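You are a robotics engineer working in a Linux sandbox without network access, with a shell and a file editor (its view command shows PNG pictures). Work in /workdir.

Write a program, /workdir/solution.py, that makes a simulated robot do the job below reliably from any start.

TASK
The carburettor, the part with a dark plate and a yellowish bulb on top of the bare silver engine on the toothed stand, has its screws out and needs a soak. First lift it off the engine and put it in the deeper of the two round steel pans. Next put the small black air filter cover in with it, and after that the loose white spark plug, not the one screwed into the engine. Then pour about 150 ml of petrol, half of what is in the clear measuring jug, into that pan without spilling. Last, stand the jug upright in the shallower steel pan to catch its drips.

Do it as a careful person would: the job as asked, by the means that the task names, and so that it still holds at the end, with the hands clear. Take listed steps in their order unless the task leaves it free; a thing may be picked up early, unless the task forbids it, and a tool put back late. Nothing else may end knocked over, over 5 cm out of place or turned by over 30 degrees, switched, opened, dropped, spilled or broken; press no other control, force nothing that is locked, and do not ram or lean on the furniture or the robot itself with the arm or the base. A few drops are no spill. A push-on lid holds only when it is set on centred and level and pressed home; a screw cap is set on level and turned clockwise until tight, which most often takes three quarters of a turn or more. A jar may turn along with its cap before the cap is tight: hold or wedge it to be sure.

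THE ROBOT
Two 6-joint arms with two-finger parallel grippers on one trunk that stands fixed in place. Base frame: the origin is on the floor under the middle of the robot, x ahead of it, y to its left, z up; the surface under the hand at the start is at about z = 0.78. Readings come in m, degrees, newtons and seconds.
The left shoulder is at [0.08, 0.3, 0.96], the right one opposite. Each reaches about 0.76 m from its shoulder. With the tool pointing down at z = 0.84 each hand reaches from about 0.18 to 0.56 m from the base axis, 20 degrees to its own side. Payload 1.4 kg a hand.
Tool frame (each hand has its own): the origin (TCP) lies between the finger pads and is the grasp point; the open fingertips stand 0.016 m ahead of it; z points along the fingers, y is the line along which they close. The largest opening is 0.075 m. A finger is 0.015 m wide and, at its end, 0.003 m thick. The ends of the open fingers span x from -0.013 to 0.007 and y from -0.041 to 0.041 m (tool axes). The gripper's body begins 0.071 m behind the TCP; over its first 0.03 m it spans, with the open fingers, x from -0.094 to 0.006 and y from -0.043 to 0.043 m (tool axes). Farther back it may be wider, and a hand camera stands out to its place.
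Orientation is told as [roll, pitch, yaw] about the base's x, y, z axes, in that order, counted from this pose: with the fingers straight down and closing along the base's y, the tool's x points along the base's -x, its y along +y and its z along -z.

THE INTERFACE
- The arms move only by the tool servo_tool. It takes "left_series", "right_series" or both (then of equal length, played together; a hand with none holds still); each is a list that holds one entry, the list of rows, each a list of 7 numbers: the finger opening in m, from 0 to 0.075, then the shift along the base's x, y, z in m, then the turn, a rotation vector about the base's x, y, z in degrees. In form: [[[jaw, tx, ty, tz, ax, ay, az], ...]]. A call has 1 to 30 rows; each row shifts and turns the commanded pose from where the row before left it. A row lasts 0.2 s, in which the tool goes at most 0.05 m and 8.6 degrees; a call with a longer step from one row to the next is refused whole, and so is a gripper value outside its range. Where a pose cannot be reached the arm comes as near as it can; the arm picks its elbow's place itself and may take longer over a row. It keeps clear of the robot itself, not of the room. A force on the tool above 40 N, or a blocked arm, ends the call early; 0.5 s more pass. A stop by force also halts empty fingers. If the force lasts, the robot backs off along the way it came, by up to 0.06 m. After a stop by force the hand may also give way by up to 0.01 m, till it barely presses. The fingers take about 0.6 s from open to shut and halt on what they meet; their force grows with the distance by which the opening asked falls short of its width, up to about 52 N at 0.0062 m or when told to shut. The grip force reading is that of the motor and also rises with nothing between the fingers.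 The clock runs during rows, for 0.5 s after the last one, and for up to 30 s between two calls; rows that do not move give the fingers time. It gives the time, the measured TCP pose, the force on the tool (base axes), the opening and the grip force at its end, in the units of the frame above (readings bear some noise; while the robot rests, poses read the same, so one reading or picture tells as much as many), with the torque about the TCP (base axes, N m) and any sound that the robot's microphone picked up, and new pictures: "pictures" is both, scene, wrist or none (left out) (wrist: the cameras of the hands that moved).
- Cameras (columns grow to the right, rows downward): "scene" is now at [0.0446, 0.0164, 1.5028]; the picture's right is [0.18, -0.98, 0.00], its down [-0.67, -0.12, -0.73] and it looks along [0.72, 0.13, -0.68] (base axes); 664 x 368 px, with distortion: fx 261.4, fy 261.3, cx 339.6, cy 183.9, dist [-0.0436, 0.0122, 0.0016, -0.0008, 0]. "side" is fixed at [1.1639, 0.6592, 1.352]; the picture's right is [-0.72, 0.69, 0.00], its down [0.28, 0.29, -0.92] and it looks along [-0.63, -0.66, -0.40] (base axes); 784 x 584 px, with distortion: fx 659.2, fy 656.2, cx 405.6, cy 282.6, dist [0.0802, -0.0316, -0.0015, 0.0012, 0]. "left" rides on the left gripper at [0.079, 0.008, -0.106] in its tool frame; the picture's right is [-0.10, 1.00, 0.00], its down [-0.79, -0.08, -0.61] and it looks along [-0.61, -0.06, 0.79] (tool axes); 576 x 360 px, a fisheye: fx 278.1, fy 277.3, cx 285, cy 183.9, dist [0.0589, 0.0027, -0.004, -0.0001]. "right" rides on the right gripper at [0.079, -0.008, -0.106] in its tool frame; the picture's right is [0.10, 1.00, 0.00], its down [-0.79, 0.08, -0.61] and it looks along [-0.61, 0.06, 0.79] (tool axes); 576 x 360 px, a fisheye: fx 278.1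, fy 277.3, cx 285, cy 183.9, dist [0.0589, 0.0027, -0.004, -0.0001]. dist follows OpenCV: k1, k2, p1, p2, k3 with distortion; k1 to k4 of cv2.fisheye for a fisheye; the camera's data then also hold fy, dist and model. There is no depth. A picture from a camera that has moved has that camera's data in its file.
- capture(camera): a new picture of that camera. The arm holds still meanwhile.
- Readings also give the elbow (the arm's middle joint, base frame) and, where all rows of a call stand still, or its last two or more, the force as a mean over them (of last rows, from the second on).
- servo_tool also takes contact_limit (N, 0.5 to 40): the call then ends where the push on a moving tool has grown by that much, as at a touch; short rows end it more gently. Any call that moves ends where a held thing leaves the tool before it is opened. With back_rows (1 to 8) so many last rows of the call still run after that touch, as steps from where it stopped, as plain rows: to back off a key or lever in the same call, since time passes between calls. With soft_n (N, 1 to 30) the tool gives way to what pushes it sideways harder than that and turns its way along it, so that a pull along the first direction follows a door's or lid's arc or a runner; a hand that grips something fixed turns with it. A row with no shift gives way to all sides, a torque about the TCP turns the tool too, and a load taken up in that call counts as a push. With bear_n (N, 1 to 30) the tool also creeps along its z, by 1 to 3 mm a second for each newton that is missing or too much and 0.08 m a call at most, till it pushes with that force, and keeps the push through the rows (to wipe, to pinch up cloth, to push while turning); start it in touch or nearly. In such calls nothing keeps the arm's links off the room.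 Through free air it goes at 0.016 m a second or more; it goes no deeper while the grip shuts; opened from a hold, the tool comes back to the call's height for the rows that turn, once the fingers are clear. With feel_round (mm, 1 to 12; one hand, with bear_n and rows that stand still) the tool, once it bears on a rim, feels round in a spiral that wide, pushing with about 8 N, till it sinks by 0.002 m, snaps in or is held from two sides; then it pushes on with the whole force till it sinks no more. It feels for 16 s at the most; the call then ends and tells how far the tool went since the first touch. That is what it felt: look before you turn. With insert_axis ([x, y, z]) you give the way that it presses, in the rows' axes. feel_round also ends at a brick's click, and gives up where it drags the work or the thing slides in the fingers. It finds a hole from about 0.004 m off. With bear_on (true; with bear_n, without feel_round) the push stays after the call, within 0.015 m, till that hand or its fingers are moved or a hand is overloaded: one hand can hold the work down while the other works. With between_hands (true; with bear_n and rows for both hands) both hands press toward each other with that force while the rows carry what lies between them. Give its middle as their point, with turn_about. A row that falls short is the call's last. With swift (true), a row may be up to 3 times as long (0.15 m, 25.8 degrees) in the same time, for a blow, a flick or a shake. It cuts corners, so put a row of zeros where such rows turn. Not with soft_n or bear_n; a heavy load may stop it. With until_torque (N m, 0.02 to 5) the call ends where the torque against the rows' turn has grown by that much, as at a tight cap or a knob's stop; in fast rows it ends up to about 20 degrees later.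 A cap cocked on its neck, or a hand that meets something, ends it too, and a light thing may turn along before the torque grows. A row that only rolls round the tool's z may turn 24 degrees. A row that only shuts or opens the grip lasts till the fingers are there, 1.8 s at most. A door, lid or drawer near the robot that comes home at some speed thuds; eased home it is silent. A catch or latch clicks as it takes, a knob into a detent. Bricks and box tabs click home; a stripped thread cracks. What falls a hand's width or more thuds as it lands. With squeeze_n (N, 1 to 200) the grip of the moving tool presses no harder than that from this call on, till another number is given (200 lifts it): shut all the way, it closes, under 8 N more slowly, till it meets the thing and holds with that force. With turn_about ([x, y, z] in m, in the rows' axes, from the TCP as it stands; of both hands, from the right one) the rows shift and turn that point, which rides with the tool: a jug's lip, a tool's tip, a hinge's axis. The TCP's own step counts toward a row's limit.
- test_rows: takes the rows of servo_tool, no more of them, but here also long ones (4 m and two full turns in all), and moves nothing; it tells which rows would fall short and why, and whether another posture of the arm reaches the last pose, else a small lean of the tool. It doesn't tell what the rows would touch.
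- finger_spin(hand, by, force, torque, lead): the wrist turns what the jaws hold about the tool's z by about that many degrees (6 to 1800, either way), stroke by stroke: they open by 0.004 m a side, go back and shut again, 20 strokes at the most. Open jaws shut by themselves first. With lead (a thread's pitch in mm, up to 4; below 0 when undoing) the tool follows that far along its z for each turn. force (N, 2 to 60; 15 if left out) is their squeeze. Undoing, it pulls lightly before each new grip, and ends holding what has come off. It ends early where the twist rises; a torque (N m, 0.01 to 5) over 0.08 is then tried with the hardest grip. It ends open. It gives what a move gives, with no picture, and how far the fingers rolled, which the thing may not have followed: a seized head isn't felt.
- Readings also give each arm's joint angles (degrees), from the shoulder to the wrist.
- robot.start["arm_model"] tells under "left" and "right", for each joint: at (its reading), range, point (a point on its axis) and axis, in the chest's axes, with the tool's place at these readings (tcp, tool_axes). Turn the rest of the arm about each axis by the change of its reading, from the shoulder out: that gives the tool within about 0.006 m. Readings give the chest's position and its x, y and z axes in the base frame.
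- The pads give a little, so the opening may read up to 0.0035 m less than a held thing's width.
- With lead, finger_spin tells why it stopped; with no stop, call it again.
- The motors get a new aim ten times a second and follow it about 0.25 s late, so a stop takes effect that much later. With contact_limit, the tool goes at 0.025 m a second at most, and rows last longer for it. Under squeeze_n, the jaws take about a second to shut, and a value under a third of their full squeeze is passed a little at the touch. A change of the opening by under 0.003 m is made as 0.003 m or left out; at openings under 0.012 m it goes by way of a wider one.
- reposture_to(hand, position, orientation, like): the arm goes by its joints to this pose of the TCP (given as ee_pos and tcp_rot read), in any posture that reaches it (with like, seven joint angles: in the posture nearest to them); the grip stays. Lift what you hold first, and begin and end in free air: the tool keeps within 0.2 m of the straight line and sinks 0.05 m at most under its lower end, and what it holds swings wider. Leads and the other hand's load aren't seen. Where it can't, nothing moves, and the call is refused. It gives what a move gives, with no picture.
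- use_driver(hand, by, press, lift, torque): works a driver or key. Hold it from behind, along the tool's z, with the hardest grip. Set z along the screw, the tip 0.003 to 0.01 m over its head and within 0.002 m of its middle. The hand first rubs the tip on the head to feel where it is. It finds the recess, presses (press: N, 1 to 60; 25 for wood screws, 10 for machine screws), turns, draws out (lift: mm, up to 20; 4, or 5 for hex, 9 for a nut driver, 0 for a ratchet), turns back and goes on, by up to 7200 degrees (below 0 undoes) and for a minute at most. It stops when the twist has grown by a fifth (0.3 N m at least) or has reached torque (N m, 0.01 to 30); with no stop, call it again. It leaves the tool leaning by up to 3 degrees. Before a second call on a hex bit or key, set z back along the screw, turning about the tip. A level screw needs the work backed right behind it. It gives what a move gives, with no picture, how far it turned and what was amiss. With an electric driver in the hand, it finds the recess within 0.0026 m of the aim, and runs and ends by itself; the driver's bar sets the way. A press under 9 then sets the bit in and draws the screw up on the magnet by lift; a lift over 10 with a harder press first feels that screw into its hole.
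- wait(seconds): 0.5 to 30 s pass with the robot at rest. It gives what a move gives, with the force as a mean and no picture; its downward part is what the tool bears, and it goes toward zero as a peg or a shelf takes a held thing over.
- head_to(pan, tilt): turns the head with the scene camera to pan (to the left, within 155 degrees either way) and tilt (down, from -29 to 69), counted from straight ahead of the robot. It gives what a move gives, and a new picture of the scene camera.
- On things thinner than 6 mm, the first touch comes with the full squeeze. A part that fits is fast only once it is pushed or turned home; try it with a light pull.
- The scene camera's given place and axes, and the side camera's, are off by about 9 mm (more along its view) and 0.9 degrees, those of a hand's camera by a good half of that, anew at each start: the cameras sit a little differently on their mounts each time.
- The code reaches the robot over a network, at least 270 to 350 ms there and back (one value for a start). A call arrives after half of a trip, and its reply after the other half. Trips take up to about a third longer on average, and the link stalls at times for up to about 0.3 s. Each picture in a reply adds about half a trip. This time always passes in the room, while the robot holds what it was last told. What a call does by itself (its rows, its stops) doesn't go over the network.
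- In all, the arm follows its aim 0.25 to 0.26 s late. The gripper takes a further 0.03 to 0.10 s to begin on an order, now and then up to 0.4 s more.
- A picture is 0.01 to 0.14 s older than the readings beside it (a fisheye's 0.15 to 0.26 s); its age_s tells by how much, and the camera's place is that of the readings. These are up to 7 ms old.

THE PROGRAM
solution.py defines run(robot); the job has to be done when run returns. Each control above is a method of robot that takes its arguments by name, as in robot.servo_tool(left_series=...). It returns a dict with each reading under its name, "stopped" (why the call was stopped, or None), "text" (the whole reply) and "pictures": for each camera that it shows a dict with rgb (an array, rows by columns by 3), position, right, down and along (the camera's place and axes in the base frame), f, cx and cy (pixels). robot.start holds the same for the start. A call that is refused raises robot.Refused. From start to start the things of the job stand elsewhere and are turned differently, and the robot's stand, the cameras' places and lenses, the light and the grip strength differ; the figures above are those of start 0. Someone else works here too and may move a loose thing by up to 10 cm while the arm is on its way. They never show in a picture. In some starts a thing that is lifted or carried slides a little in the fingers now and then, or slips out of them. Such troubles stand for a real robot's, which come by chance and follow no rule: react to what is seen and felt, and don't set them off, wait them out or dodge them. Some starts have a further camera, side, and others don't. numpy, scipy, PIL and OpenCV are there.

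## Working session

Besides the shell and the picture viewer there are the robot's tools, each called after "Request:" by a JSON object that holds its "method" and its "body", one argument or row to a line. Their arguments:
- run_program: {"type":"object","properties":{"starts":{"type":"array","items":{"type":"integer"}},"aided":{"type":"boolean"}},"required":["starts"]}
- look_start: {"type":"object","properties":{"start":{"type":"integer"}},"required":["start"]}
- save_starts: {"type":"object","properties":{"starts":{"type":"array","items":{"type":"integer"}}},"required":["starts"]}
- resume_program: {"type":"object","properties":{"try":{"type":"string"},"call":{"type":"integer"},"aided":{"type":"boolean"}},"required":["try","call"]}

Start 0 reads:
time: 0.0
left_ee_pos: [0.3929, 0.2974, 0.8906]
left_tcp_rot: [-0.4, 0.8, -0.5]
left_contact_force: [-1.1, -0.1, -0.1]
left_ft_torque: [0.02, -0.01, 0.07]
left_width: 0.075
left_grip_force: 0.0
left_joint angles: [0.3, 26.3, 0.0, 92.7, 61.8, 89.6, -0.2]
left_elbow: [0.197, 0.2989, 1.197]
right_ee_pos: [0.394, -0.2998, 0.8854]
right_tcp_rot: [-0.4, 0.6, 0.5]
right_contact_force: [-0.8, 0.0, -0.6]
right_ft_torque: [0.0, -0.01, -0.02]
right_width: 0.075
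right_grip_force: 0.0
right_joint angles: [0.3, 26.7, 0.0, 93.4, 60.6, 90.4, -0.2]
right_elbow: [0.1981, -0.299, 1.196]
chest position: [-0.0001, 0.0001, 0.96]
chest axes: [[1.0, 0.0, 0.0], [0.0, 1.0, 0.0], [0.0, 0.0, 1.0]]
head pan, tilt: [10.2, 43.2]
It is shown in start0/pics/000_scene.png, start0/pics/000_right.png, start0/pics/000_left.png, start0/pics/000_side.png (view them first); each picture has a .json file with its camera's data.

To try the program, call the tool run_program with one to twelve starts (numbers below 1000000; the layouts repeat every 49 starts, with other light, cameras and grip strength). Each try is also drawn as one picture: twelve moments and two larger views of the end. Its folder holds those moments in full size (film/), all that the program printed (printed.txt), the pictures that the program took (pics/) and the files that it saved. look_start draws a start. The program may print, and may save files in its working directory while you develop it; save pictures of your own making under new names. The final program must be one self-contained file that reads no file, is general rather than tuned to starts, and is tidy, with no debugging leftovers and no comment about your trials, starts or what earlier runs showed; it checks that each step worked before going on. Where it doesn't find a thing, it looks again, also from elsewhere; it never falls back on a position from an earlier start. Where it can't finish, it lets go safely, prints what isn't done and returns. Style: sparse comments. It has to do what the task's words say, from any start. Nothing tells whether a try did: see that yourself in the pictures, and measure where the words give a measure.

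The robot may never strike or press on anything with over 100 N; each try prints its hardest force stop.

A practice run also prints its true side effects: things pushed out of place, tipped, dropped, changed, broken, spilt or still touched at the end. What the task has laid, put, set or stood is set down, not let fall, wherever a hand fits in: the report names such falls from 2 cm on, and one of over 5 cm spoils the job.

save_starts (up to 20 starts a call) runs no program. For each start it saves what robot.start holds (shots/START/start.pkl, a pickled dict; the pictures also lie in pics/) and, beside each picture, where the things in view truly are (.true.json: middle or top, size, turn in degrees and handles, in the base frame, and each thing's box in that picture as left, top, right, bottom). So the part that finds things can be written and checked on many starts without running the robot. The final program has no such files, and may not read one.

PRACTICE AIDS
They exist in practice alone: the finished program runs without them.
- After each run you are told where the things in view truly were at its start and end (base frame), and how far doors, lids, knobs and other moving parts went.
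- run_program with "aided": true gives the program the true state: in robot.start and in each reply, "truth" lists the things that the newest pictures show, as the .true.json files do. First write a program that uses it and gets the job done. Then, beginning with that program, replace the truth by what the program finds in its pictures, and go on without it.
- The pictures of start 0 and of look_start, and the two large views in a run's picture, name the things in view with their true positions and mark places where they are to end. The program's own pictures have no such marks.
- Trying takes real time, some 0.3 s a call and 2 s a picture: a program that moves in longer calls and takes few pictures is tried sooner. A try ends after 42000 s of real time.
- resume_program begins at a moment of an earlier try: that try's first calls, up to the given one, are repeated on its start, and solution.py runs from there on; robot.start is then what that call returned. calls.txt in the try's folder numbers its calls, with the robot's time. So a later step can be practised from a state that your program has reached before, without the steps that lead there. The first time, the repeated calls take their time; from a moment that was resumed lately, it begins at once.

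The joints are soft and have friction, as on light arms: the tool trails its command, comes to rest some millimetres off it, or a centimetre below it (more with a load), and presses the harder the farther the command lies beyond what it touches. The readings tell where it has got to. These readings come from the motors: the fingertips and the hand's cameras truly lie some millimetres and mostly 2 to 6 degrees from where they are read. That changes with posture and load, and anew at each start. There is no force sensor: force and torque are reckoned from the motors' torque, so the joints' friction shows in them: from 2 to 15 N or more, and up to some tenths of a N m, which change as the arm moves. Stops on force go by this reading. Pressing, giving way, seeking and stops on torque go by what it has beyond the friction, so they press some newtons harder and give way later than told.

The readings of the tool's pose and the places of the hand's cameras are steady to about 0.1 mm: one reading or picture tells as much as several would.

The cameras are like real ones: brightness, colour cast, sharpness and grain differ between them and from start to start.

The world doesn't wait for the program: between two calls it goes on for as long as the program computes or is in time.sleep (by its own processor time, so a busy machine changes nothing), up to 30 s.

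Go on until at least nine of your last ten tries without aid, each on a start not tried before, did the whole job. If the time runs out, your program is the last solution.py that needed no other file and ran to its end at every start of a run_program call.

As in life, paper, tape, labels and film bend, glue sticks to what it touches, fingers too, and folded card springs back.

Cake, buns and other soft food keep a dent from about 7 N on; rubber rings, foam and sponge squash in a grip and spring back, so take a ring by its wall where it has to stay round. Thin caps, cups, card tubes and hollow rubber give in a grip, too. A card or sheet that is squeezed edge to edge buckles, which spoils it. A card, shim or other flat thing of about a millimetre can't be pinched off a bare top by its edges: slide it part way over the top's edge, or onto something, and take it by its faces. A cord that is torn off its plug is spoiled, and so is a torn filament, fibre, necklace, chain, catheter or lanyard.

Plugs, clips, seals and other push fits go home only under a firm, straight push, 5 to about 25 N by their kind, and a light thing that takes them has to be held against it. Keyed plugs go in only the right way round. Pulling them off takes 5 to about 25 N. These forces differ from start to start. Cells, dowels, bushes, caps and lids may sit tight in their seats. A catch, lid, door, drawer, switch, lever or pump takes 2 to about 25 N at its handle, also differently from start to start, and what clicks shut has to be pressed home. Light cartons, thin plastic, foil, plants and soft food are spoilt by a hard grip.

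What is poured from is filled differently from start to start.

```bash
cd /workdir; ls -laR . | head -60; nproc; free -g; python3 -c "import numpy, scipy, cv2, PIL; print(numpy.__version__, scipy.__version__, cv2.__version__, PIL.__version__)"; python3 --version; pip list 2>/dev/null
```

```text
.:
total 16
drwxr-xr-x  4 agent agent 4096 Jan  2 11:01 .
drwxr-xr-x 22 root  root  4096 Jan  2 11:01 ..
drwxr-xr-x  2 agent agent 4096 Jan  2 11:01 pics
drwxr-xr-x  3 agent agent 4096 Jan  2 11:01 start0

./pics:
total 8
drwxr-xr-x 2 agent agent 4096 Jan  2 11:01 .
drwxr-xr-x 4 agent agent 4096 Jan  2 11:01 ..

./start0:
total 12
drwxr-xr-x 3 agent agent 4096 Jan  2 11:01 .
drwxr-xr-x 4 agent agent 4096 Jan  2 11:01 ..
drwxr-xr-x 2 agent agent 4096 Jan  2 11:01 pics

./start0/pics:
total 1728
drwxr-xr-x 2 agent agent   4096 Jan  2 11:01 .
drwxr-xr-x 3 agent agent   4096 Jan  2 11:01 ..
-rw-r--r-- 1 agent agent    275 Jan  1  1970 000_left.json
-rw-r--r-- 1 agent agent 276306 Jan  1  1970 000_left.png
-rw-r--r-- 1 agent agent    274 Jan  1  1970 000_right.json
-rw-r--r-- 1 agent agent 332916 Jan  1  1970 000_right.png
-rw-r--r-- 1 agent agent    275 Jan  1  1970 000_scene.json
-rw-r--r-- 1 agent agent 346503 Jan  1  1970 000_scene.png
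-rw-r--r-- 1 agent agent    275 Jan  1  1970 000_side.json
-rw-r--r-- 1 agent agent 778765 Jan  1  1970 000_side.png
2
               total        used        free      shared  buff/cache   available
Mem:               3           0           3           0           0           3
Swap:              0           0           0
2.3.5 1.16.1 4.12.0 12.3.0
Python 3.13.15
```

View /workdir/start0/pics/000_scene.png

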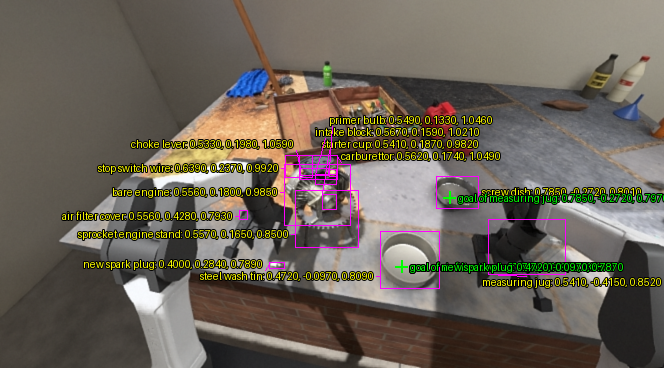

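View /workdir/start0/pics/000_side.png

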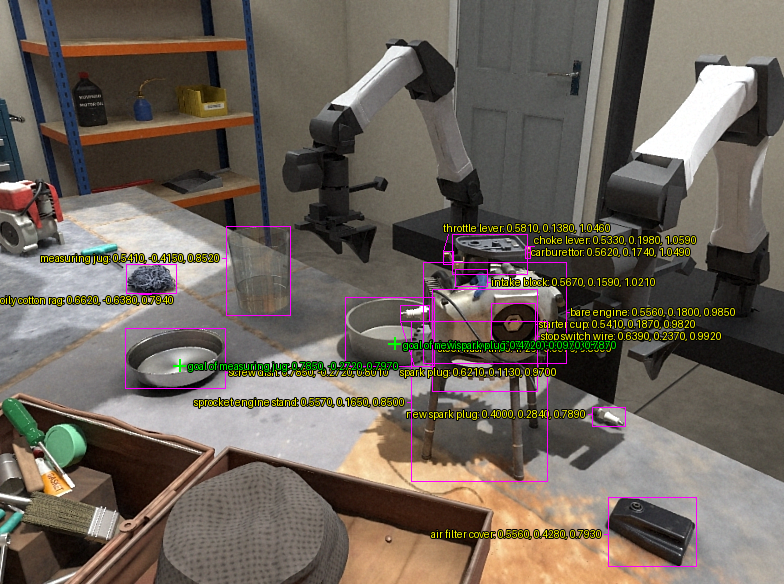

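View /workdir/start0/pics/000_left.png

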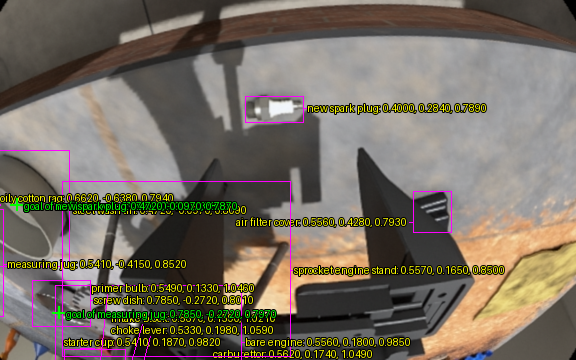

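View /workdir/start0/pics/000_right.png

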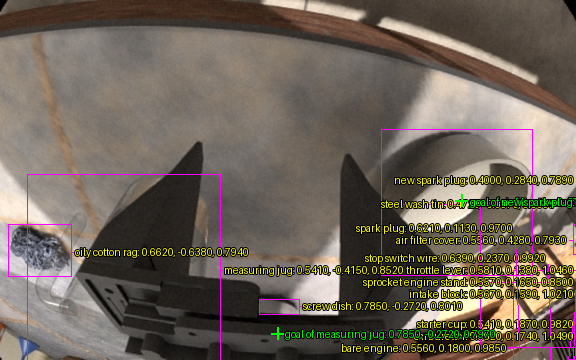

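Request:
{"method": "save_starts", "body": {
  "starts": [0,1,2,3,4,5,6,7,8,9,10,11,12,13,14,15,16,17,18,19]
}}

```text
shots/0: start.pkl, pics/000_scene.true.json, pics/000_right.true.json, pics/000_left.true.json, pics/000_side.true.json
shots/1: start.pkl, pics/000_scene.true.json, pics/000_right.true.json, pics/000_left.true.json, pics/000_side.true.json
shots/2: start.pkl, pics/000_scene.true.json, pics/000_right.true.json, pics/000_left.true.json, pics/000_side.true.json
shots/3: start.pkl, pics/000_scene.true.json, pics/000_right.true.json, pics/000_left.true.json, pics/000_side.true.json
shots/4: start.pkl, pics/000_scene.true.json, pics/000_right.true.json, pics/000_left.true.json, pics/000_side.true.json
shots/5: start.pkl, pics/000_scene.true.json, pics/000_right.true.json, pics/000_left.true.json, pics/000_side.true.json
shots/6: start.pkl, pics/000_scene.true.json, pics/000_right.true.json, pics/000_left.true.json, pics/000_side.true.json
shots/7: start.pkl, pics/000_scene.true.json, pics/000_right.true.json, pics/000_left.true.json, pics/000_side.true.json
shots/8: start.pkl, pics/000_scene.true.json, pics/000_right.true.json, pics/000_left.true.json, pics/000_side.true.json
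shots/9: start.pkl, pics/000_scene.true.json, pics/000_right.true.json, pics/000_left.true.json, pics/000_side.true.json
shots/10: start.pkl, pics/000_scene.true.json, pics/000_right.true.json, pics/000_left.true.json, pics/000_side.true.json
shots/11: start.pkl, pics/000_scene.true.json, pics/000_right.true.json, pics/000_left.true.json, pics/000_side.true.json
shots/12: start.pkl, pics/000_scene.true.json, pics/000_right.true.json, pics/000_left.true.json, pics/000_side.true.json
shots/13: start.pkl, pics/000_scene.true.json, pics/000_right.true.json, pics/000_left.true.json, pics/000_side.true.json
shots/14: start.pkl, pics/000_scene.true.json, pics/000_right.true.json, pics/000_left.true.json, pics/000_side.true.json
shots/15: start.pkl, pics/000_scene.true.json, pics/000_right.true.json, pics/000_left.true.json, pics/000_side.true.json
shots/16: start.pkl, pics/000_scene.true.json, pics/000_right.true.json, pics/000_left.true.json, pics/000_side.true.json
shots/17: start.pkl, pics/000_scene.true.json, pics/000_right.true.json, pics/000_left.true.json, pics/000_side.true.json
shots/18: start.pkl, pics/000_scene.true.json, pics/000_right.true.json, pics/000_left.true.json, pics/000_side.true.json
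shots/19: start.pkl, pics/000_scene.true.json, pics/000_right.true.json, pics/000_left.true.json, pics/000_side.true.json
```

```bash
cd /workdir; cat start0/pics/*.json; ls; ls shots | head -30; ls -R shots/0
```

```text
{"position": [0.3153, 0.3065, 0.998], "right": [0.1063, 0.9943, -0.0088], "down": [0.7952, -0.0796, 0.6011], "along": [0.5969, -0.0709, -0.7992], "f": 278.1, "cx": 285.0, "cy": 183.9, "fy": 277.3, "dist": [0.0589, 0.0027, -0.004, -0.0001], "model": "fisheye", "age_s": 0.191}{"position": [0.3145, -0.3075, 0.9918], "right": [-0.106, 0.9944, -0.0059], "down": [0.7927, 0.0881, 0.6033], "along": [0.6003, 0.0592, -0.7976], "f": 278.1, "cx": 285.0, "cy": 183.9, "fy": 277.3, "dist": [0.0589, 0.0027, -0.004, -0.0001], "model": "fisheye", "age_s": 0.19}{"position": [0.0446, 0.0164, 1.5028], "right": [0.1776, -0.9841, 0.0], "down": [-0.674, -0.1216, -0.7286], "along": [0.717, 0.1294, -0.6849], "f": 261.4, "cx": 339.6, "cy": 183.9, "fy": 261.3, "dist": [-0.0436, 0.0122, 0.0016, -0.0008, 0], "model": "radial", "age_s": 0.038}{"position": [1.1639, 0.6592, 1.352], "right": [-0.7244, 0.6893, 0.0], "down": [0.2752, 0.2892, -0.9169], "along": [-0.632, -0.6642, -0.3992], "f": 659.2, "cx": 405.6, "cy": 282.6, "fy": 656.2, "dist": [0.0802, -0.0316, -0.0015, 0.0012, 0], "model": "radial", "age_s": 0.099}pics
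shots
start0
0
1
10
11
12
13
14
15
16
17
18
19
2
3
4
5
6
7
8
9
shots/0:
pics
start.pkl

shots/0/pics:
000_left.json
000_left.png
000_left.true.json
000_right.json
000_right.png
000_right.true.json
000_scene.json
000_scene.png
000_scene.true.json
000_side.json
000_side.png
000_side.true.json
```

```bash
cd /workdir; cat shots/0/pics/000_side.true.json; echo; python3 -c "
import pickle
s=pickle.load(open('shots/0/start.pkl','rb'))
for k,v in s.items():
    if k=='pictures':
        for c,p in v.items(): print(c,{a:(b if a!='rgb' else b.shape) for a,b in p.items()})
    else: print(k,':',v)
"
```

```text
{"time_s": 0.0, "things": [{"name": "carburettor", "centre": [0.562, 0.174, 1.049], "size": [0.069, 0.089, 0.037], "yaw": -125.0, "tilt": 0, "foot_top_z": [1.031, 1.068], "box": [452, 234, 527, 274]}, {"name": "steel wash tin", "centre": [0.472, -0.097, 0.809], "size": [0.166, 0.162, 0.059], "yaw": 101.0, "tilt": 0, "foot_top_z": [0.78, 0.839], "box": [345, 297, 434, 366]}, {"name": "air filter cover", "centre": [0.556, 0.428, 0.793], "size": [0.064, 0.082, 0.027], "yaw": 12.0, "tilt": 0, "foot_top_z": [0.78, 0.807], "box": [608, 497, 696, 566]}, {"name": "new spark plug", "centre": [0.4, 0.284, 0.789], "size": [0.019, 0.022, 0.047], "yaw": -90.0, "tilt": 90, "foot_top_z": [0.78, 0.799], "box": [592, 407, 625, 426]}, {"name": "measuring jug", "centre": [0.541, -0.415, 0.852], "size": [0.173, 0.12, 0.145], "yaw": -93.0, "tilt": 0, "foot_top_z": [0.78, 0.925], "handles": [[0.538, -0.495, 0.86]], "box": [226, 226, 290, 315]}, {"name": "screw dish", "centre": [0.785, -0.272, 0.801], "size": [0.15, 0.146, 0.042], "yaw": -14.0, "tilt": 0, "foot_top_z": [0.78, 0.822], "box": [125, 328, 225, 388]}, {"name": "starter cup", "centre": [0.541, 0.187, 0.982], "handles": [[0.506, 0.136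, 0.982]], "moves": "turns", "axis": [-0.57, -0.82, 0.0], "pivot": [0.577, 0.238, 0.982], "now": 0.0, "shut_open": [0.0, 360.0], "box": [491, 303, 535, 342]}, {"name": "sprocket engine stand", "centre": [0.557, 0.165, 0.85], "size": [0.222, 0.193, 0.14], "yaw": -90.0, "tilt": 0, "foot_top_z": [0.78, 0.92], "box": [411, 321, 547, 481]}, {"name": "bare engine", "centre": [0.556, 0.18, 0.985], "size": [0.119, 0.16, 0.13], "yaw": -125.0, "tilt": 0, "foot_top_z": [0.92, 1.05], "box": [423, 262, 566, 363]}, {"name": "choke lever", "centre": [0.533, 0.198, 1.059], "moves": "turns", "axis": [0.0, 0.0, 1.0], "pivot": [0.549, 0.187, 1.059], "now": 0.0, "shut_open": [0.0, 40.0], "box": [525, 246, 530, 258]}, {"name": "intake block", "centre": [0.567, 0.159, 1.021], "size": [0.049, 0.04, 0.02], "yaw": -125.0, "tilt": 0, "foot_top_z": [1.011, 1.031], "box": [455, 269, 487, 286]}, {"name": "stop switch wire", "centre": [0.639, 0.237, 0.992], "corners": [[0.631, 0.151, 1.018], [0.624, 0.306, 0.944], [0.624, 0.306, 0.944], [0.631, 0.151, 1.018]], "top_z": 1.022, "box": [432, 289, 537, 391]}, {"name": "primer bulb", "centre": [0.549, 0.133, 1.046], "moves": "slides", "axis": [0.57, 0.82, 0.0], "now": -0.0, "shut_open": [0.0, 0.006]}, {"name": "throttle lever", "centre": [0.581, 0.138, 1.046], "moves": "turns", "axis": [-0.82, 0.57, 0.0], "pivot": [0.59, 0.143, 1.046], "now": -0.0, "shut_open": [0.0, 60.0], "box": [443, 251, 453, 264]}, {"name": "spark plug", "centre": [0.621, 0.113, 0.97], "size": [0.019, 0.022, 0.047], "yaw": -125.0, "tilt": 90, "foot_top_z": [0.959, 0.981], "box": [400, 305, 429, 321]}, {"name": "oily cotton rag", "centre": [0.662, -0.638, 0.794], "corners": [[0.692, -0.618, 0.785], [0.647, -0.601, 0.801], [0.626, -0.642, 0.796], [0.672, -0.684, 0.796]], "top_z": 0.814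, "box": [126, 264, 176, 293]}]}
stopped : None
text : time: 0.0
left_ee_pos: [0.3929, 0.2974, 0.8906]
left_tcp_rot: [-0.4, 0.8, -0.5]
left_contact_force: [-1.1, -0.1, -0.1]
left_ft_torque: [0.02, -0.01, 0.07]
left_width: 0.075
left_grip_force: 0.0
left_joint angles: [0.3, 26.3, 0.0, 92.7, 61.8, 89.6, -0.2]
left_elbow: [0.197, 0.2989, 1.197]
right_ee_pos: [0.394, -0.2998, 0.8854]
right_tcp_rot: [-0.4, 0.6, 0.5]
right_contact_force: [-0.8, 0.0, -0.6]
right_ft_torque: [0.0, -0.01, -0.02]
right_width: 0.075
right_grip_force: 0.0
right_joint angles: [0.3, 26.7, 0.0, 93.4, 60.6, 90.4, -0.2]
right_elbow: [0.1981, -0.299, 1.196]
chest position: [-0.0001, 0.0001, 0.96]
chest axes: [[1.0, 0.0, 0.0], [0.0, 1.0, 0.0], [0.0, 0.0, 1.0]]
head pan, tilt: [10.2, 43.2]
time : 0.0
left_ee_pos : [0.3929, 0.2974, 0.8906]
left_tcp_rot : [-0.4, 0.8, -0.5]
left_contact_force : [-1.1, -0.1, -0.1]
left_ft_torque : [0.02, -0.01, 0.07]
left_width : 0.075
left_grip_force : 0.0
left_joint angles : [0.3, 26.3, 0.0, 92.7, 61.8, 89.6, -0.2]
left_elbow : [0.197, 0.2989, 1.197]
right_ee_pos : [0.394, -0.2998, 0.8854]
right_tcp_rot : [-0.4, 0.6, 0.5]
right_contact_force : [-0.8, 0.0, -0.6]
right_ft_torque : [0.0, -0.01, -0.02]
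right_width : 0.075
right_grip_force : 0.0
right_joint angles : [0.3, 26.7, 0.0, 93.4, 60.6, 90.4, -0.2]
right_elbow : [0.1981, -0.299, 1.196]
chest position : [-0.0001, 0.0001, 0.96]
chest axes : [[1.0, 0.0, 0.0], [0.0, 1.0, 0.0], [0.0, 0.0, 1.0]]
head pan, tilt : [10.2, 43.2]
scene {'position': array([0.0446, 0.0164, 1.5028]), 'right': array([ 0.1776, -0.9841,  0.    ]), 'down': array([-0.674 , -0.1216, -0.7286]), 'along': array([ 0.717 ,  0.1294, -0.6849]), 'f': 261.4, 'cx': 339.6, 'cy': 183.9, 'fy': 261.3, 'dist': array([-0.0436,  0.0122,  0.0016, -0.0008,  0.    ]), 'model': 'radial', 'age_s': 0.038, 'rgb': (368, 664, 3)}
right {'position': array([ 0.3145, -0.3075,  0.9918]), 'right': array([-0.106 ,  0.9944, -0.0059]), 'down': array([0.7927, 0.0881, 0.6033]), 'along': array([ 0.6003,  0.0592, -0.7976]), 'f': 278.1, 'cx': 285.0, 'cy': 183.9, 'fy': 277.3, 'dist': array([ 0.0589,  0.0027, -0.004 , -0.0001]), 'model': 'fisheye', 'age_s': 0.19, 'rgb': (360, 576, 3)}
left {'position': array([0.3153, 0.3065, 0.998 ]), 'right': array([ 0.1063,  0.9943, -0.0088]), 'down': array([ 0.7952, -0.0796,  0.6011]), 'along': array([ 0.5969, -0.0709, -0.7992]), 'f': 278.1, 'cx': 285.0, 'cy': 183.9, 'fy': 277.3, 'dist': array([ 0.0589,  0.0027, -0.004 , -0.0001]), 'model': 'fisheye', 'age_s': 0.191, 'rgb': (360, 576, 3)}
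side {'position': array([1.1639, 0.6592, 1.352 ]), 'right': array([-0.7244,  0.6893,  0.    ]), 'down': array([ 0.2752,  0.2892, -0.9169]), 'along': array([-0.632 , -0.6642, -0.3992]), 'f': 659.2, 'cx': 405.6, 'cy': 282.6, 'fy': 656.2, 'dist': array([ 0.0802, -0.0316, -0.0015,  0.0012,  0.    ]), 'model': 'radial', 'age_s': 0.099, 'rgb': (584, 784, 3)}
arm_model : {'left': {'at': [0.26, 26.33, 0.0, 92.68, 61.82, 89.61, -0.25], 'range': [[-148.0, 173.0], [-88.0, 118.0], [0.0, 0.0], [2.0, 175.0], [-88.0, 88.0], [2.0, 178.0], [-118.0, 118.0]], 'point': [[0.06, 0.3, -0.0409], [0.08, 0.2999, 0.0], [0.08, 0.2999, 0.0], [0.1971, 0.2994, 0.2366], [0.4404, 0.2983, 0.1703], [0.4789, 0.2981, 0.0957], [0.4389, 0.298, 0.061]], 'axis': [[0.0, 0.0, -1.0], [0.0045, 1.0, 0.0], [0.0, 0.0, 0.0], [0.0045, 1.0, 0.0], [0.0045, 1.0, 0.0], [0.9999, -0.0045, -0.0145], [0.0145, 0.0067, 0.9999]], 'slides': [False, False, False, False, False, False, False], 'tcp': [0.393, 0.2975, -0.0694], 'tool_axes': [[-0.9999, 0.0089, 0.0144], [0.0088, 0.9999, -0.0069], [-0.0145, -0.0067, -0.9999]]}, 'right': {'at': [0.26, 26.65, 0.0, 93.38, 60.57, 90.38, -0.23], 'range': [[-148.0, 173.0], [-88.0, 118.0], [0.0, 0.0], [2.0, 175.0], [-88.0, 88.0], [2.0, 178.0], [-118.0, 118.0]], 'point': [[0.06, -0.3, -0.0409], [0.08, -0.2999, 0.0], [0.08, -0.2999, 0.0], [0.1984, -0.2994, 0.2359], [0.4406, -0.2983, 0.1653], [0.4793, -0.2981, 0.0908], [0.4394, -0.2985, 0.056]], 'axis': [[0.0, 0.0, 1.0], [-0.0045, 1.0, 0.0], [0.0, 0.0, 0.0], [-0.0045, 1.0, 0.0], [-0.0045, 1.0, 0.0], [-0.9999, -0.0045, 0.0106], [-0.0106, -0.0066, -0.9999]], 'slides': [False, False, False, False, False, False, False], 'tcp': [0.394, -0.2998, -0.0746], 'tool_axes': [[-0.9999, -0.0085, 0.0107], [-0.0085, 0.9999, -0.0065], [-0.0106, -0.0066, -0.9999]]}}
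```

Request:
{"method": "save_starts", "body": {
  "starts": [20,21,22,23,24,25,26,27,28,29,30,31,32,33,34,35,36,37,38,39]
}}

```text
shots/20: start.pkl, pics/000_scene.true.json, pics/000_right.true.json, pics/000_left.true.json, pics/000_side.true.json
shots/21: start.pkl, pics/000_scene.true.json, pics/000_right.true.json, pics/000_left.true.json, pics/000_side.true.json
start 22: the simulator could not run this start; take another
shots/23: start.pkl, pics/000_scene.true.json, pics/000_right.true.json, pics/000_left.true.json, pics/000_side.true.json
shots/24: start.pkl, pics/000_scene.true.json, pics/000_right.true.json, pics/000_left.true.json, pics/000_side.true.json
shots/25: start.pkl, pics/000_scene.true.json, pics/000_right.true.json, pics/000_left.true.json, pics/000_side.true.json
shots/26: start.pkl, pics/000_scene.true.json, pics/000_right.true.json, pics/000_left.true.json, pics/000_side.true.json
shots/27: start.pkl, pics/000_scene.true.json, pics/000_right.true.json, pics/000_left.true.json, pics/000_side.true.json
shots/28: start.pkl, pics/000_scene.true.json, pics/000_right.true.json, pics/000_left.true.json, pics/000_side.true.json
shots/29: start.pkl, pics/000_scene.true.json, pics/000_right.true.json, pics/000_left.true.json, pics/000_side.true.json
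shots/30: start.pkl, pics/000_scene.true.json, pics/000_right.true.json, pics/000_left.true.json, pics/000_side.true.json
shots/31: start.pkl, pics/000_scene.true.json, pics/000_right.true.json, pics/000_left.true.json, pics/000_side.true.json
shots/32: start.pkl, pics/000_scene.true.json, pics/000_right.true.json, pics/000_left.true.json, pics/000_side.true.json
shots/33: start.pkl, pics/000_scene.true.json, pics/000_right.true.json, pics/000_left.true.json, pics/000_side.true.json
shots/34: start.pkl, pics/000_scene.true.json, pics/000_right.true.json, pics/000_left.true.json, pics/000_side.true.json
shots/35: start.pkl, pics/000_scene.true.json, pics/000_right.true.json, pics/000_left.true.json, pics/000_side.true.json
shots/36: start.pkl, pics/000_scene.true.json, pics/000_right.true.json, pics/000_left.true.json, pics/000_side.true.json
shots/37: start.pkl, pics/000_scene.true.json, pics/000_right.true.json, pics/000_left.true.json, pics/000_side.true.json
shots/38: start.pkl, pics/000_scene.true.json, pics/000_right.true.json, pics/000_left.true.json, pics/000_side.true.json
shots/39: start.pkl, pics/000_scene.true.json, pics/000_right.true.json, pics/000_left.true.json, pics/000_side.true.json
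```

```bash
cd /workdir; mkdir -p tools; cat > tools/lay.py <<'E'
import json,glob,os,pickle,numpy as np
def truth(s):
    T={}
    for f in glob.glob(f'/workdir/shots/{s}/pics/*.true.json'):
        for t in json.load(open(f))['things']: T.setdefault(t['name'],t)
    return T
if __name__=='__main__':
  names=set()
  for s in sorted(int(x) for x in os.listdir('shots')):
    T=truth(s); names|=set(T)
    st=pickle.load(open(f'shots/{s}/start.pkl','rb'))
    o=f"{s:2d} {'S' if 'side' in st['pictures'] else ' '} "
    for n in ['carburettor','sprocket engine stand','steel wash tin','air filter cover','new spark plug','measuring jug','screw dish']:
        t=T.get(n)
        o+= (f"{n.split()[-1][:4]} {t['centre'][0]:.2f},{t['centre'][1]:+.2f} {t['yaw']:+4.0f}|" if t else f"{n.split()[-1][:4]} ---------------|")
    print(o, T['steel wash tin']['foot_top_z'][0], st['left_ee_pos'][2], st['chest position'])
  print(names)
E
python3 tools/lay.py
```

```text
 0 S carb 0.56,+0.17 -125|stan 0.56,+0.17  -90|tin 0.47,-0.10 +101|cove 0.56,+0.43  +12|plug 0.40,+0.28  -90|jug 0.54,-0.41  -93|dish 0.79,-0.27  -14| 0.78 0.8906 [-0.0001, 0.0001, 0.96]
 1 S carb 0.46,+0.12 -125|stan 0.46,+0.12  -90|tin 0.33,-0.18  -19|cove 0.42,+0.43 +168|plug 0.30,+0.23  -90|jug 0.50,-0.48  -32|dish 0.71,-0.24 +180| 0.78 0.8861 [-0.0001, -0.0001, 0.96]
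 2 S carb 0.51,+0.17 -125|stan 0.51,+0.17  -90|tin 0.38,-0.09  -92|cove 0.50,+0.37 -127|plug 0.35,+0.28  -90|jug 0.40,-0.45  -67|dish 0.73,-0.20  +52| 0.78 0.8853 [-0.0001, 0.0, 0.9599]
 3 S carb 0.46,+0.17 -125|stan 0.46,+0.17  -90|tin 0.40,-0.13  -92|cove 0.48,+0.40 -167|plug 0.30,+0.28  -90|jug 0.50,-0.43 -179|dish 0.64,-0.20  +56| 0.78 0.8851 [-0.0, 0.0001, 0.96]
 4 S carb 0.46,+0.12 -125|stan 0.46,+0.12  -90|tin 0.41,-0.11  -11|cove 0.42,+0.36   +0|plug 0.30,+0.23  -90|jug 0.38,-0.37 -175|dish 0.63,-0.24  -42| 0.78 0.8846 [0.0, -0.0, 0.9599]
 5 S carb 0.46,+0.17 -125|stan 0.46,+0.17  -90|tin 0.47,-0.16  +21|cove 0.41,+0.39  +32|plug 0.30,+0.28  -90|jug 0.39,-0.44  -19|dish 0.67,-0.25   +0| 0.78 0.8861 [0.0001, -0.0003, 0.9601]
 6 S carb 0.56,+0.17 -125|stan 0.56,+0.17  -90|tin 0.42,-0.10  -70|cove 0.47,+0.44  +92|plug 0.40,+0.28  -90|jug 0.42,-0.38   +5|dish 0.78,-0.19  +39| 0.78 0.8844 [0.0002, -0.0001, 0.96]
 7 S carb 0.46,+0.12 -125|stan 0.46,+0.12  -90|tin 0.45,-0.12 -122|cove 0.45,+0.38 -149|plug 0.30,+0.23  -90|jug 0.47,-0.36 +113|dish 0.68,-0.25   -6| 0.78 0.8847 [0.0, 0.0, 0.9601]
 8 S carb 0.51,+0.17 -125|stan 0.51,+0.17  -90|tin 0.42,-0.09 -116|cove 0.55,+0.38 -173|plug 0.35,+0.28  -90|jug 0.55,-0.40  +26|dish 0.68,-0.13 -138| 0.78 0.8859 [0.0001, -0.0, 0.9599]
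 9 S carb 0.51,+0.17 -125|stan 0.51,+0.17  -90|tin 0.42,-0.14   +0|cove 0.39,+0.41  +39|plug 0.35,+0.28  -90|jug 0.52,-0.39 +116|dish 0.71,-0.26  +73| 0.78 0.8845 [0.0001, 0.0002, 0.9599]
10 S carb 0.46,+0.12 -125|stan 0.46,+0.12  -90|tin 0.34,-0.15 -114|cove 0.43,+0.30  +68|plug 0.30,+0.23  -90|jug 0.39,-0.46  +36|dish 0.65,-0.31 -152| 0.78 0.8849 [0.0002, -0.0002, 0.96]
11 S carb 0.51,+0.17 -125|stan 0.51,+0.17  -90|tin 0.41,-0.13 +134|cove 0.52,+0.41 +162|plug 0.35,+0.28  -90|jug 0.48,-0.41   +1|dish 0.73,-0.11 -175| 0.78 0.8855 [-0.0001, 0.0001, 0.9599]
12 S carb 0.51,+0.17 -125|stan 0.51,+0.17  -90|tin 0.43,-0.08  +11|cove 0.45,+0.34 -102|plug 0.35,+0.28  -90|jug 0.44,-0.27 +173|dish 0.65,-0.11  -76| 0.78 0.8854 [0.0002, -0.0001, 0.96]
13 S carb 0.51,+0.22 -125|stan 0.51,+0.21  -90|tin 0.43,-0.02  +86|cove 0.40,+0.46  +87|plug 0.35,+0.33  -90|jug 0.41,-0.23  +12|dish 0.63,-0.22  -93| 0.78 0.884 [0.0001, 0.0001, 0.9599]
14 S carb 0.56,+0.17 -125|stan 0.56,+0.17  -90|tin 0.43,-0.06  -94|cove 0.39,+0.41  +30|plug 0.40,+0.28  -90|jug 0.42,-0.33 +115|dish 0.65,-0.05  -90| 0.78 0.8851 [0.0, -0.0001, 0.9602]
15 S carb 0.46,+0.12 -125|stan 0.46,+0.12  -90|tin 0.38,-0.13   -1|cove 0.45,+0.35 +179|plug 0.30,+0.23  -90|jug 0.38,-0.45  +32|dish 0.62,-0.35 -142| 0.78 0.891 [-0.0, -0.0, 0.96]
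16 S carb 0.46,+0.17 -125|stan 0.46,+0.17  -90|tin 0.41,-0.08 -146|cove 0.39,+0.42  -17|plug 0.30,+0.28  -90|jug 0.40,-0.35   -6|dish 0.66,-0.21 -142| 0.78 0.8846 [-0.0, 0.0001, 0.96]
17 S carb 0.51,+0.17 -125|stan 0.51,+0.17  -90|tin 0.48,-0.07  +68|cove 0.49,+0.35 -165|plug 0.35,+0.28  -90|jug 0.39,-0.36  +90|dish 0.72,-0.25  +57| 0.78 0.8847 [-0.0, 0.0, 0.9599]
18 S carb 0.46,+0.17 -125|stan 0.46,+0.17  -90|tin 0.36,-0.17 +175|cove 0.48,+0.34 +132|plug 0.30,+0.28  -90|jug 0.38,-0.37  +44|dish 0.61,-0.28  -46| 0.78 0.8856 [0.0001, -0.0, 0.9601]
19 S carb 0.46,+0.17 -125|stan 0.46,+0.17  -90|tin 0.42,-0.18  -82|cove 0.35,+0.46  +38|plug 0.30,+0.28  -90|jug 0.46,-0.40  +73|dish 0.65,-0.09 +100| 0.78 0.8849 [-0.0001, 0.0, 0.9599]
20 S carb 0.51,+0.17 -125|stan 0.51,+0.17  -90|tin 0.39,-0.13 +129|cove 0.54,+0.39 -165|plug 0.35,+0.28  -90|jug 0.53,-0.44 -125|dish 0.75,-0.25  +88| 0.78 0.8864 [-0.0, -0.0, 0.9599]
21 S carb 0.56,+0.12 -125|stan 0.56,+0.12  -90|tin 0.44,-0.13  +66|cove 0.61,+0.34  +51|plug 0.40,+0.23  -90|jug 0.42,-0.39  +26|dish 0.69,-0.14  +79| 0.78 0.8851 [0.0001, -0.0, 0.96]
23 S carb 0.46,+0.17 -125|stan 0.46,+0.17  -90|tin 0.34,-0.10 +107|cove 0.30,+0.43 +153|plug 0.30,+0.28  -90|jug 0.39,-0.46 -115|dish 0.63,-0.10  +97| 0.78 0.8851 [-0.0, -0.0, 0.9599]
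24 S carb 0.46,+0.17 -125|stan 0.46,+0.17  -90|tin 0.33,-0.18  +25|cove 0.38,+0.42  +38|plug 0.30,+0.28  -90|jug 0.50,-0.44 -135|dish 0.66,-0.11 +114| 0.78 0.8848 [0.0001, 0.0, 0.9602]
25 S carb 0.51,+0.17 -125|stan 0.51,+0.17  -90|tin 0.43,-0.15 +179|cove 0.36,+0.39  -76|plug 0.35,+0.28  -90|jug 0.52,-0.40 -144|dish 0.75,-0.25   +2| 0.78 0.8859 [-0.0003, -0.0001, 0.9599]
26 S carb 0.46,+0.17 -125|stan 0.46,+0.17  -90|tin 0.41,-0.12 -179|cove 0.43,+0.37 -165|plug 0.30,+0.28  -90|jug 0.34,-0.41   +7|dish 0.68,-0.07  -37| 0.78 0.8847 [-0.0, -0.0001, 0.96]
27 S carb 0.56,+0.17 -125|stan 0.56,+0.17  -90|tin 0.45,-0.08 -163|cove 0.52,+0.37  +95|plug 0.40,+0.28  -90|jug 0.55,-0.39  +91|dish 0.74,-0.30  +67| 0.78 0.8849 [0.0001, 0.0, 0.96]
28 S carb 0.56,+0.22 -125|stan 0.56,+0.21  -90|tin 0.57,-0.08  +80|cove 0.54,+0.52  -55|plug 0.40,+0.33  -90|jug 0.51,-0.40 -120|dish 0.80,-0.05   +5| 0.78 0.8856 [-0.0001, -0.0, 0.9601]
29 S carb 0.51,+0.22 -125|stan 0.51,+0.21  -90|tin 0.45,-0.05  -88|cove 0.36,+0.49 +151|plug 0.35,+0.33  -90|jug 0.53,-0.26  +44|dish 0.69,-0.04 -128| 0.78 0.8844 [0.0001, 0.0001, 0.9599]
30 S carb 0.51,+0.17 -125|stan 0.51,+0.17  -90|tin 0.38,-0.08  -83|cove 0.35,+0.40 -128|plug 0.35,+0.28  -90|jug 0.47,-0.30  +89|dish 0.70,-0.27  +33| 0.78 0.8849 [-0.0, -0.0001, 0.96]
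31 S carb 0.51,+0.12 -125|stan 0.51,+0.12  -90|tin 0.38,-0.17 -117|cove 0.41,+0.38  -27|plug 0.35,+0.23  -90|jug 0.39,-0.44  -41|dish 0.71,-0.31  -46| 0.78 0.8862 [-0.0, -0.0, 0.9601]
32 S carb 0.56,+0.12 -125|stan 0.56,+0.12  -90|tin 0.47,-0.13  +49|cove 0.52,+0.38 -118|plug 0.40,+0.23  -90|jug 0.44,-0.45 +174|dish 0.74,-0.16 +179| 0.78 0.8905 [-0.0, 0.0, 0.96]
33 S carb 0.46,+0.17 -125|stan 0.46,+0.17  -90|tin 0.45,-0.08 -125|cove 0.30,+0.42 -172|plug 0.30,+0.28  -90|jug 0.42,-0.45  +91|dish 0.63,-0.31  -81| 0.78 0.8862 [0.0001, -0.0, 0.96]
34 S carb 0.51,+0.22 -125|stan 0.51,+0.21  -90|tin 0.39,+0.00 +177|cove 0.36,+0.52  -32|plug 0.35,+0.33  -90|jug 0.53,-0.33   +1|dish 0.64,-0.04  +60| 0.78 0.8984 [0.0, -0.0001, 0.96]
35 S carb 0.51,+0.12 -125|stan 0.51,+0.12  -90|tin 0.39,-0.12  -10|cove 0.45,+0.30 -131|plug 0.35,+0.23  -90|jug 0.56,-0.46  +73|dish 0.67,-0.16   +1| 0.78 0.886 [0.0, 0.0, 0.96]
36 S carb 0.51,+0.22 -125|stan 0.51,+0.21  -90|tin 0.40,-0.04  +84|cove 0.34,+0.43  -15|plug 0.35,+0.33  -90|jug 0.37,-0.27 -116|dish 0.71,-0.14 -177| 0.78 0.8847 [-0.0001, -0.0001, 0.9601]
37 S carb 0.51,+0.17 -125|stan 0.51,+0.17  -90|tin 0.40,-0.13 +173|cove 0.36,+0.40 +160|plug 0.35,+0.28  -90|jug 0.46,-0.39  +39|dish 0.64,-0.10 +139| 0.78 0.8858 [-0.0001, -0.0001, 0.96]
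38 S carb 0.56,+0.12 -125|stan 0.56,+0.12  -90|tin 0.41,-0.14  -90|cove 0.49,+0.42  +69|plug 0.40,+0.23  -90|jug 0.42,-0.37  +52|dish 0.76,-0.34 -147| 0.78 0.8847 [-0.0001, 0.0002, 0.9601]
39 S carb 0.51,+0.12 -125|stan 0.51,+0.12  -90|tin 0.41,-0.17   +2|cove 0.48,+0.41 -170|plug 0.35,+0.23  -90|jug 0.55,-0.42   -9|dish 0.69,-0.16  -65| 0.78 0.8861 [-0.0003, 0.0001, 0.96]
{'choke lever', 'bare engine', 'spark plug', 'steel wash tin', 'air filter cover', 'starter cup', 'stop switch wire', 'measuring jug', 'screw dish', 'carburettor', 'intake block', 'throttle lever', 'sprocket engine stand', 'new spark plug', 'oily cotton rag', 'primer bulb'}
```

```bash
cd /workdir; mkdir -p v; cat > tools/mont.py <<'E'
import sys,cv2,numpy as np
def mont(files,out,cols=2,scale=1.0,crop=None,label=True):
    ims=[]
    for f in files:
        im=cv2.imread(f) if isinstance(f,str) else f
        if crop: im=im[crop[1]:crop[3],crop[0]:crop[2]]
        im=cv2.resize(im,None,fx=scale,fy=scale,interpolation=cv2.INTER_CUBIC if scale>1 else cv2.INTER_AREA)
        if label and isinstance(f,str): cv2.putText(im,'/'.join(f.split('/')[-3:]).replace('pics/',''),(3,12),0,0.42,(0,255,255),1)
        ims.append(im)
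    h=max(i.shape[0] for i in ims); w=max(i.shape[1] for i in ims)
    rows=(len(ims)+cols-1)//cols
    M=np.zeros((h*rows,w*cols,3),np.uint8)
    for k,i in enumerate(ims):
        M[(k//cols)*h:(k//cols)*h+i.shape[0],(k%cols)*w:(k%cols)*w+i.shape[1]]=i
    cv2.imwrite(out,M)
if __name__=='__main__':
    import argparse
    p=argparse.ArgumentParser(); p.add_argument('files',nargs='+'); p.add_argument('-o',default='/workdir/v/m.png'); p.add_argument('-c',type=int,default=2); p.add_argument('-s',type=float,default=1); p.add_argument('--crop',type=int,nargs=4)
    a=p.parse_args(); mont(a.files,a.o,a.c,a.s,a.crop)
E
python3 tools/mont.py shots/{0,1,2,3,4,5,6,7}/pics/000_scene.png -o v/a.png
python3 tools/mont.py shots/{0,1,2,3}/pics/000_side.png -o v/b.png
python3 -c "
import pickle,json
for s in range(40):
  try: st=pickle.load(open(f'shots/{s}/start.pkl','rb'))
  except: continue
  print(s,st['head pan, tilt'],[(c,p['rgb'].shape[:2],p['f'],p['position'].round(2).tolist()) for c,p in st['pictures'].items() if c in('scene','side')], st['pictures']['left']['f'],st['pictures']['left']['rgb'].shape)
"
```

```text
0 [10.2, 43.2] [('scene', (368, 664), 261.4, [0.04, 0.02, 1.5]), ('side', (584, 784), 659.2, [1.16, 0.66, 1.35])] 278.1 (360, 576, 3)
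1 [4.4, 64.3] [('scene', (368, 664), 250.2, [0.02, 0.01, 1.47]), ('side', (584, 784), 596.9, [1.31, 0.26, 1.41])] 278.1 (360, 576, 3)
2 [-5.8, 49.6] [('scene', (368, 664), 319.5, [0.04, -0.01, 1.49]), ('side', (584, 784), 690.0, [1.35, 0.21, 1.38])] 278.1 (360, 576, 3)
3 [-9.0, 50.4] [('scene', (368, 664), 307.5, [0.04, -0.01, 1.49]), ('side', (584, 784), 797.1, [1.24, -0.96, 1.42])] 278.1 (360, 576, 3)
4 [7.3, 63.0] [('scene', (368, 664), 237.7, [0.02, 0.01, 1.47]), ('side', (584, 784), 638.2, [1.29, 0.29, 1.19])] 278.1 (360, 576, 3)
5 [-17.0, 53.4] [('scene', (368, 664), 268.1, [0.03, -0.02, 1.49]), ('side', (584, 784), 613.8, [1.24, 0.42, 1.2])] 278.1 (360, 576, 3)
6 [7.3, 47.5] [('scene', (368, 664), 254.3, [0.04, 0.01, 1.5]), ('side', (584, 784), 637.8, [1.25, 0.61, 1.29])] 278.1 (360, 576, 3)
7 [-10.9, 60.2] [('scene', (368, 664), 303.3, [0.03, -0.01, 1.48]), ('side', (584, 784), 645.0, [1.3, 0.24, 1.28])] 278.1 (360, 576, 3)
8 [-8.8, 49.9] [('scene', (368, 664), 289.9, [0.04, -0.01, 1.49]), ('side', (584, 784), 599.6, [0.94, 0.7, 1.4])] 278.1 (360, 576, 3)
9 [-1.1, 57.7] [('scene', (368, 664), 258.6, [0.03, -0.0, 1.48]), ('side', (584, 784), 797.1, [1.67, 0.46, 1.29])] 278.1 (360, 576, 3)
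10 [-22.1, 63.3] [('scene', (368, 664), 258.0, [0.02, -0.03, 1.47]), ('side', (584, 784), 797.1, [1.67, 0.02, 1.33])] 278.1 (360, 576, 3)
11 [-14.4, 53.9] [('scene', (368, 664), 268.8, [0.03, -0.02, 1.49]), ('side', (584, 784), 650.8, [1.36, 0.22, 1.28])] 278.1 (360, 576, 3)
12 [3.2, 53.5] [('scene', (368, 664), 316.7, [0.04, 0.0, 1.49]), ('side', (584, 784), 656.2, [1.03, 0.6, 1.3])] 278.1 (360, 576, 3)
13 [-7.3, 60.5] [('scene', (368, 664), 258.4, [0.03, -0.01, 1.48]), ('side', (584, 784), 667.3, [1.29, 0.46, 1.25])] 278.1 (360, 576, 3)
14 [9.3, 59.2] [('scene', (368, 664), 245.7, [0.03, 0.01, 1.48]), ('side', (584, 784), 797.1, [1.66, 0.18, 1.48])] 278.1 (360, 576, 3)
15 [-10.5, 59.7] [('scene', (368, 664), 298.7, [0.03, -0.01, 1.48]), ('side', (584, 784), 797.1, [1.45, 0.66, 1.39])] 278.1 (360, 576, 3)
16 [-1.1, 52.0] [('scene', (368, 664), 317.3, [0.04, -0.0, 1.49]), ('side', (584, 784), 628.2, [1.31, 0.33, 1.24])] 278.1 (360, 576, 3)
17 [-7.1, 50.0] [('scene', (368, 664), 323.0, [0.04, -0.01, 1.49]), ('side', (584, 784), 661.2, [0.93, 0.77, 1.35])] 278.1 (360, 576, 3)
18 [-2.6, 62.3] [('scene', (368, 664), 253.4, [0.02, -0.0, 1.48]), ('side', (584, 784), 661.0, [1.02, 0.59, 1.41])] 278.1 (360, 576, 3)
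19 [5.3, 57.8] [('scene', (368, 664), 241.0, [0.03, 0.01, 1.48]), ('side', (584, 784), 720.6, [1.05, 0.67, 1.41])] 278.1 (360, 576, 3)
20 [-6.8, 57.9] [('scene', (368, 664), 243.6, [0.03, -0.01, 1.48]), ('side', (584, 784), 638.7, [1.31, 0.3, 1.4])] 278.1 (360, 576, 3)
21 [-7.1, 57.5] [('scene', (368, 664), 323.3, [0.03, -0.01, 1.48]), ('side', (584, 784), 610.4, [1.08, 0.57, 1.4])] 278.1 (360, 576, 3)
23 [-3.2, 52.4] [('scene', (368, 664), 259.1, [0.04, -0.0, 1.49]), ('side', (584, 784), 638.4, [1.34, 0.24, 1.25])] 278.1 (360, 576, 3)
24 [-0.7, 53.7] [('scene', (368, 664), 321.6, [0.04, -0.0, 1.49]), ('side', (584, 784), 577.5, [1.38, 0.17, 1.19])] 278.1 (360, 576, 3)
25 [-5.3, 50.7] [('scene', (368, 664), 270.0, [0.04, -0.01, 1.49]), ('side', (584, 784), 635.3, [1.35, 0.32, 1.25])] 278.1 (360, 576, 3)
26 [-5.9, 61.9] [('scene', (368, 664), 284.2, [0.02, -0.01, 1.48]), ('side', (584, 784), 720.1, [1.29, 0.33, 1.2])] 278.1 (360, 576, 3)
27 [-12.5, 61.8] [('scene', (368, 664), 238.4, [0.02, -0.02, 1.48]), ('side', (584, 784), 620.6, [1.36, 0.42, 1.19])] 278.1 (360, 576, 3)
28 [4.9, 50.6] [('scene', (368, 664), 264.3, [0.04, 0.01, 1.49]), ('side', (584, 784), 797.1, [1.02, 1.23, 1.49])] 278.1 (360, 576, 3)
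29 [2.4, 53.7] [('scene', (368, 664), 326.5, [0.03, 0.0, 1.49]), ('side', (584, 784), 628.6, [0.62, -0.82, 1.34])] 278.1 (360, 576, 3)
30 [5.7, 52.8] [('scene', (368, 664), 276.0, [0.04, 0.01, 1.49]), ('side', (584, 784), 652.7, [1.33, 0.44, 1.35])] 278.1 (360, 576, 3)
31 [-6.3, 52.8] [('scene', (368, 664), 237.3, [0.04, -0.01, 1.49]), ('side', (584, 784), 625.2, [-0.25, -0.65, 1.4])] 278.1 (360, 576, 3)
32 [-11.9, 60.7] [('scene', (368, 664), 250.9, [0.02, -0.01, 1.48]), ('side', (584, 784), 577.2, [0.12, -0.86, 1.4])] 278.1 (360, 576, 3)
33 [-8.7, 56.4] [('scene', (368, 664), 267.7, [0.03, -0.01, 1.48]), ('side', (584, 784), 644.0, [1.08, 0.61, 1.36])] 278.1 (360, 576, 3)
34 [18.7, 58.7] [('scene', (368, 664), 252.5, [0.02, 0.02, 1.48]), ('side', (584, 784), 634.4, [1.33, 0.28, 1.37])] 278.1 (360, 576, 3)
35 [-0.2, 61.3] [('scene', (368, 664), 256.7, [0.03, -0.0, 1.48]), ('side', (584, 784), 625.4, [1.28, 0.23, 1.32])] 278.1 (360, 576, 3)
36 [3.4, 57.7] [('scene', (368, 664), 319.9, [0.03, 0.0, 1.48]), ('side', (584, 784), 676.4, [1.23, 0.48, 1.36])] 278.1 (360, 576, 3)
37 [1.4, 50.4] [('scene', (368, 664), 286.7, [0.04, 0.0, 1.49]), ('side', (584, 784), 656.8, [1.35, 0.16, 1.29])] 278.1 (360, 576, 3)
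38 [-4.7, 46.2] [('scene', (368, 664), 240.5, [0.04, -0.01, 1.5]), ('side', (584, 784), 643.9, [1.36, 0.44, 1.44])] 278.1 (360, 576, 3)
39 [-3.7, 48.9] [('scene', (368, 664), 319.7, [0.04, -0.01, 1.49]), ('side', (584, 784), 797.1, [1.6, 0.35, 1.57])] 278.1 (360, 576, 3)
```

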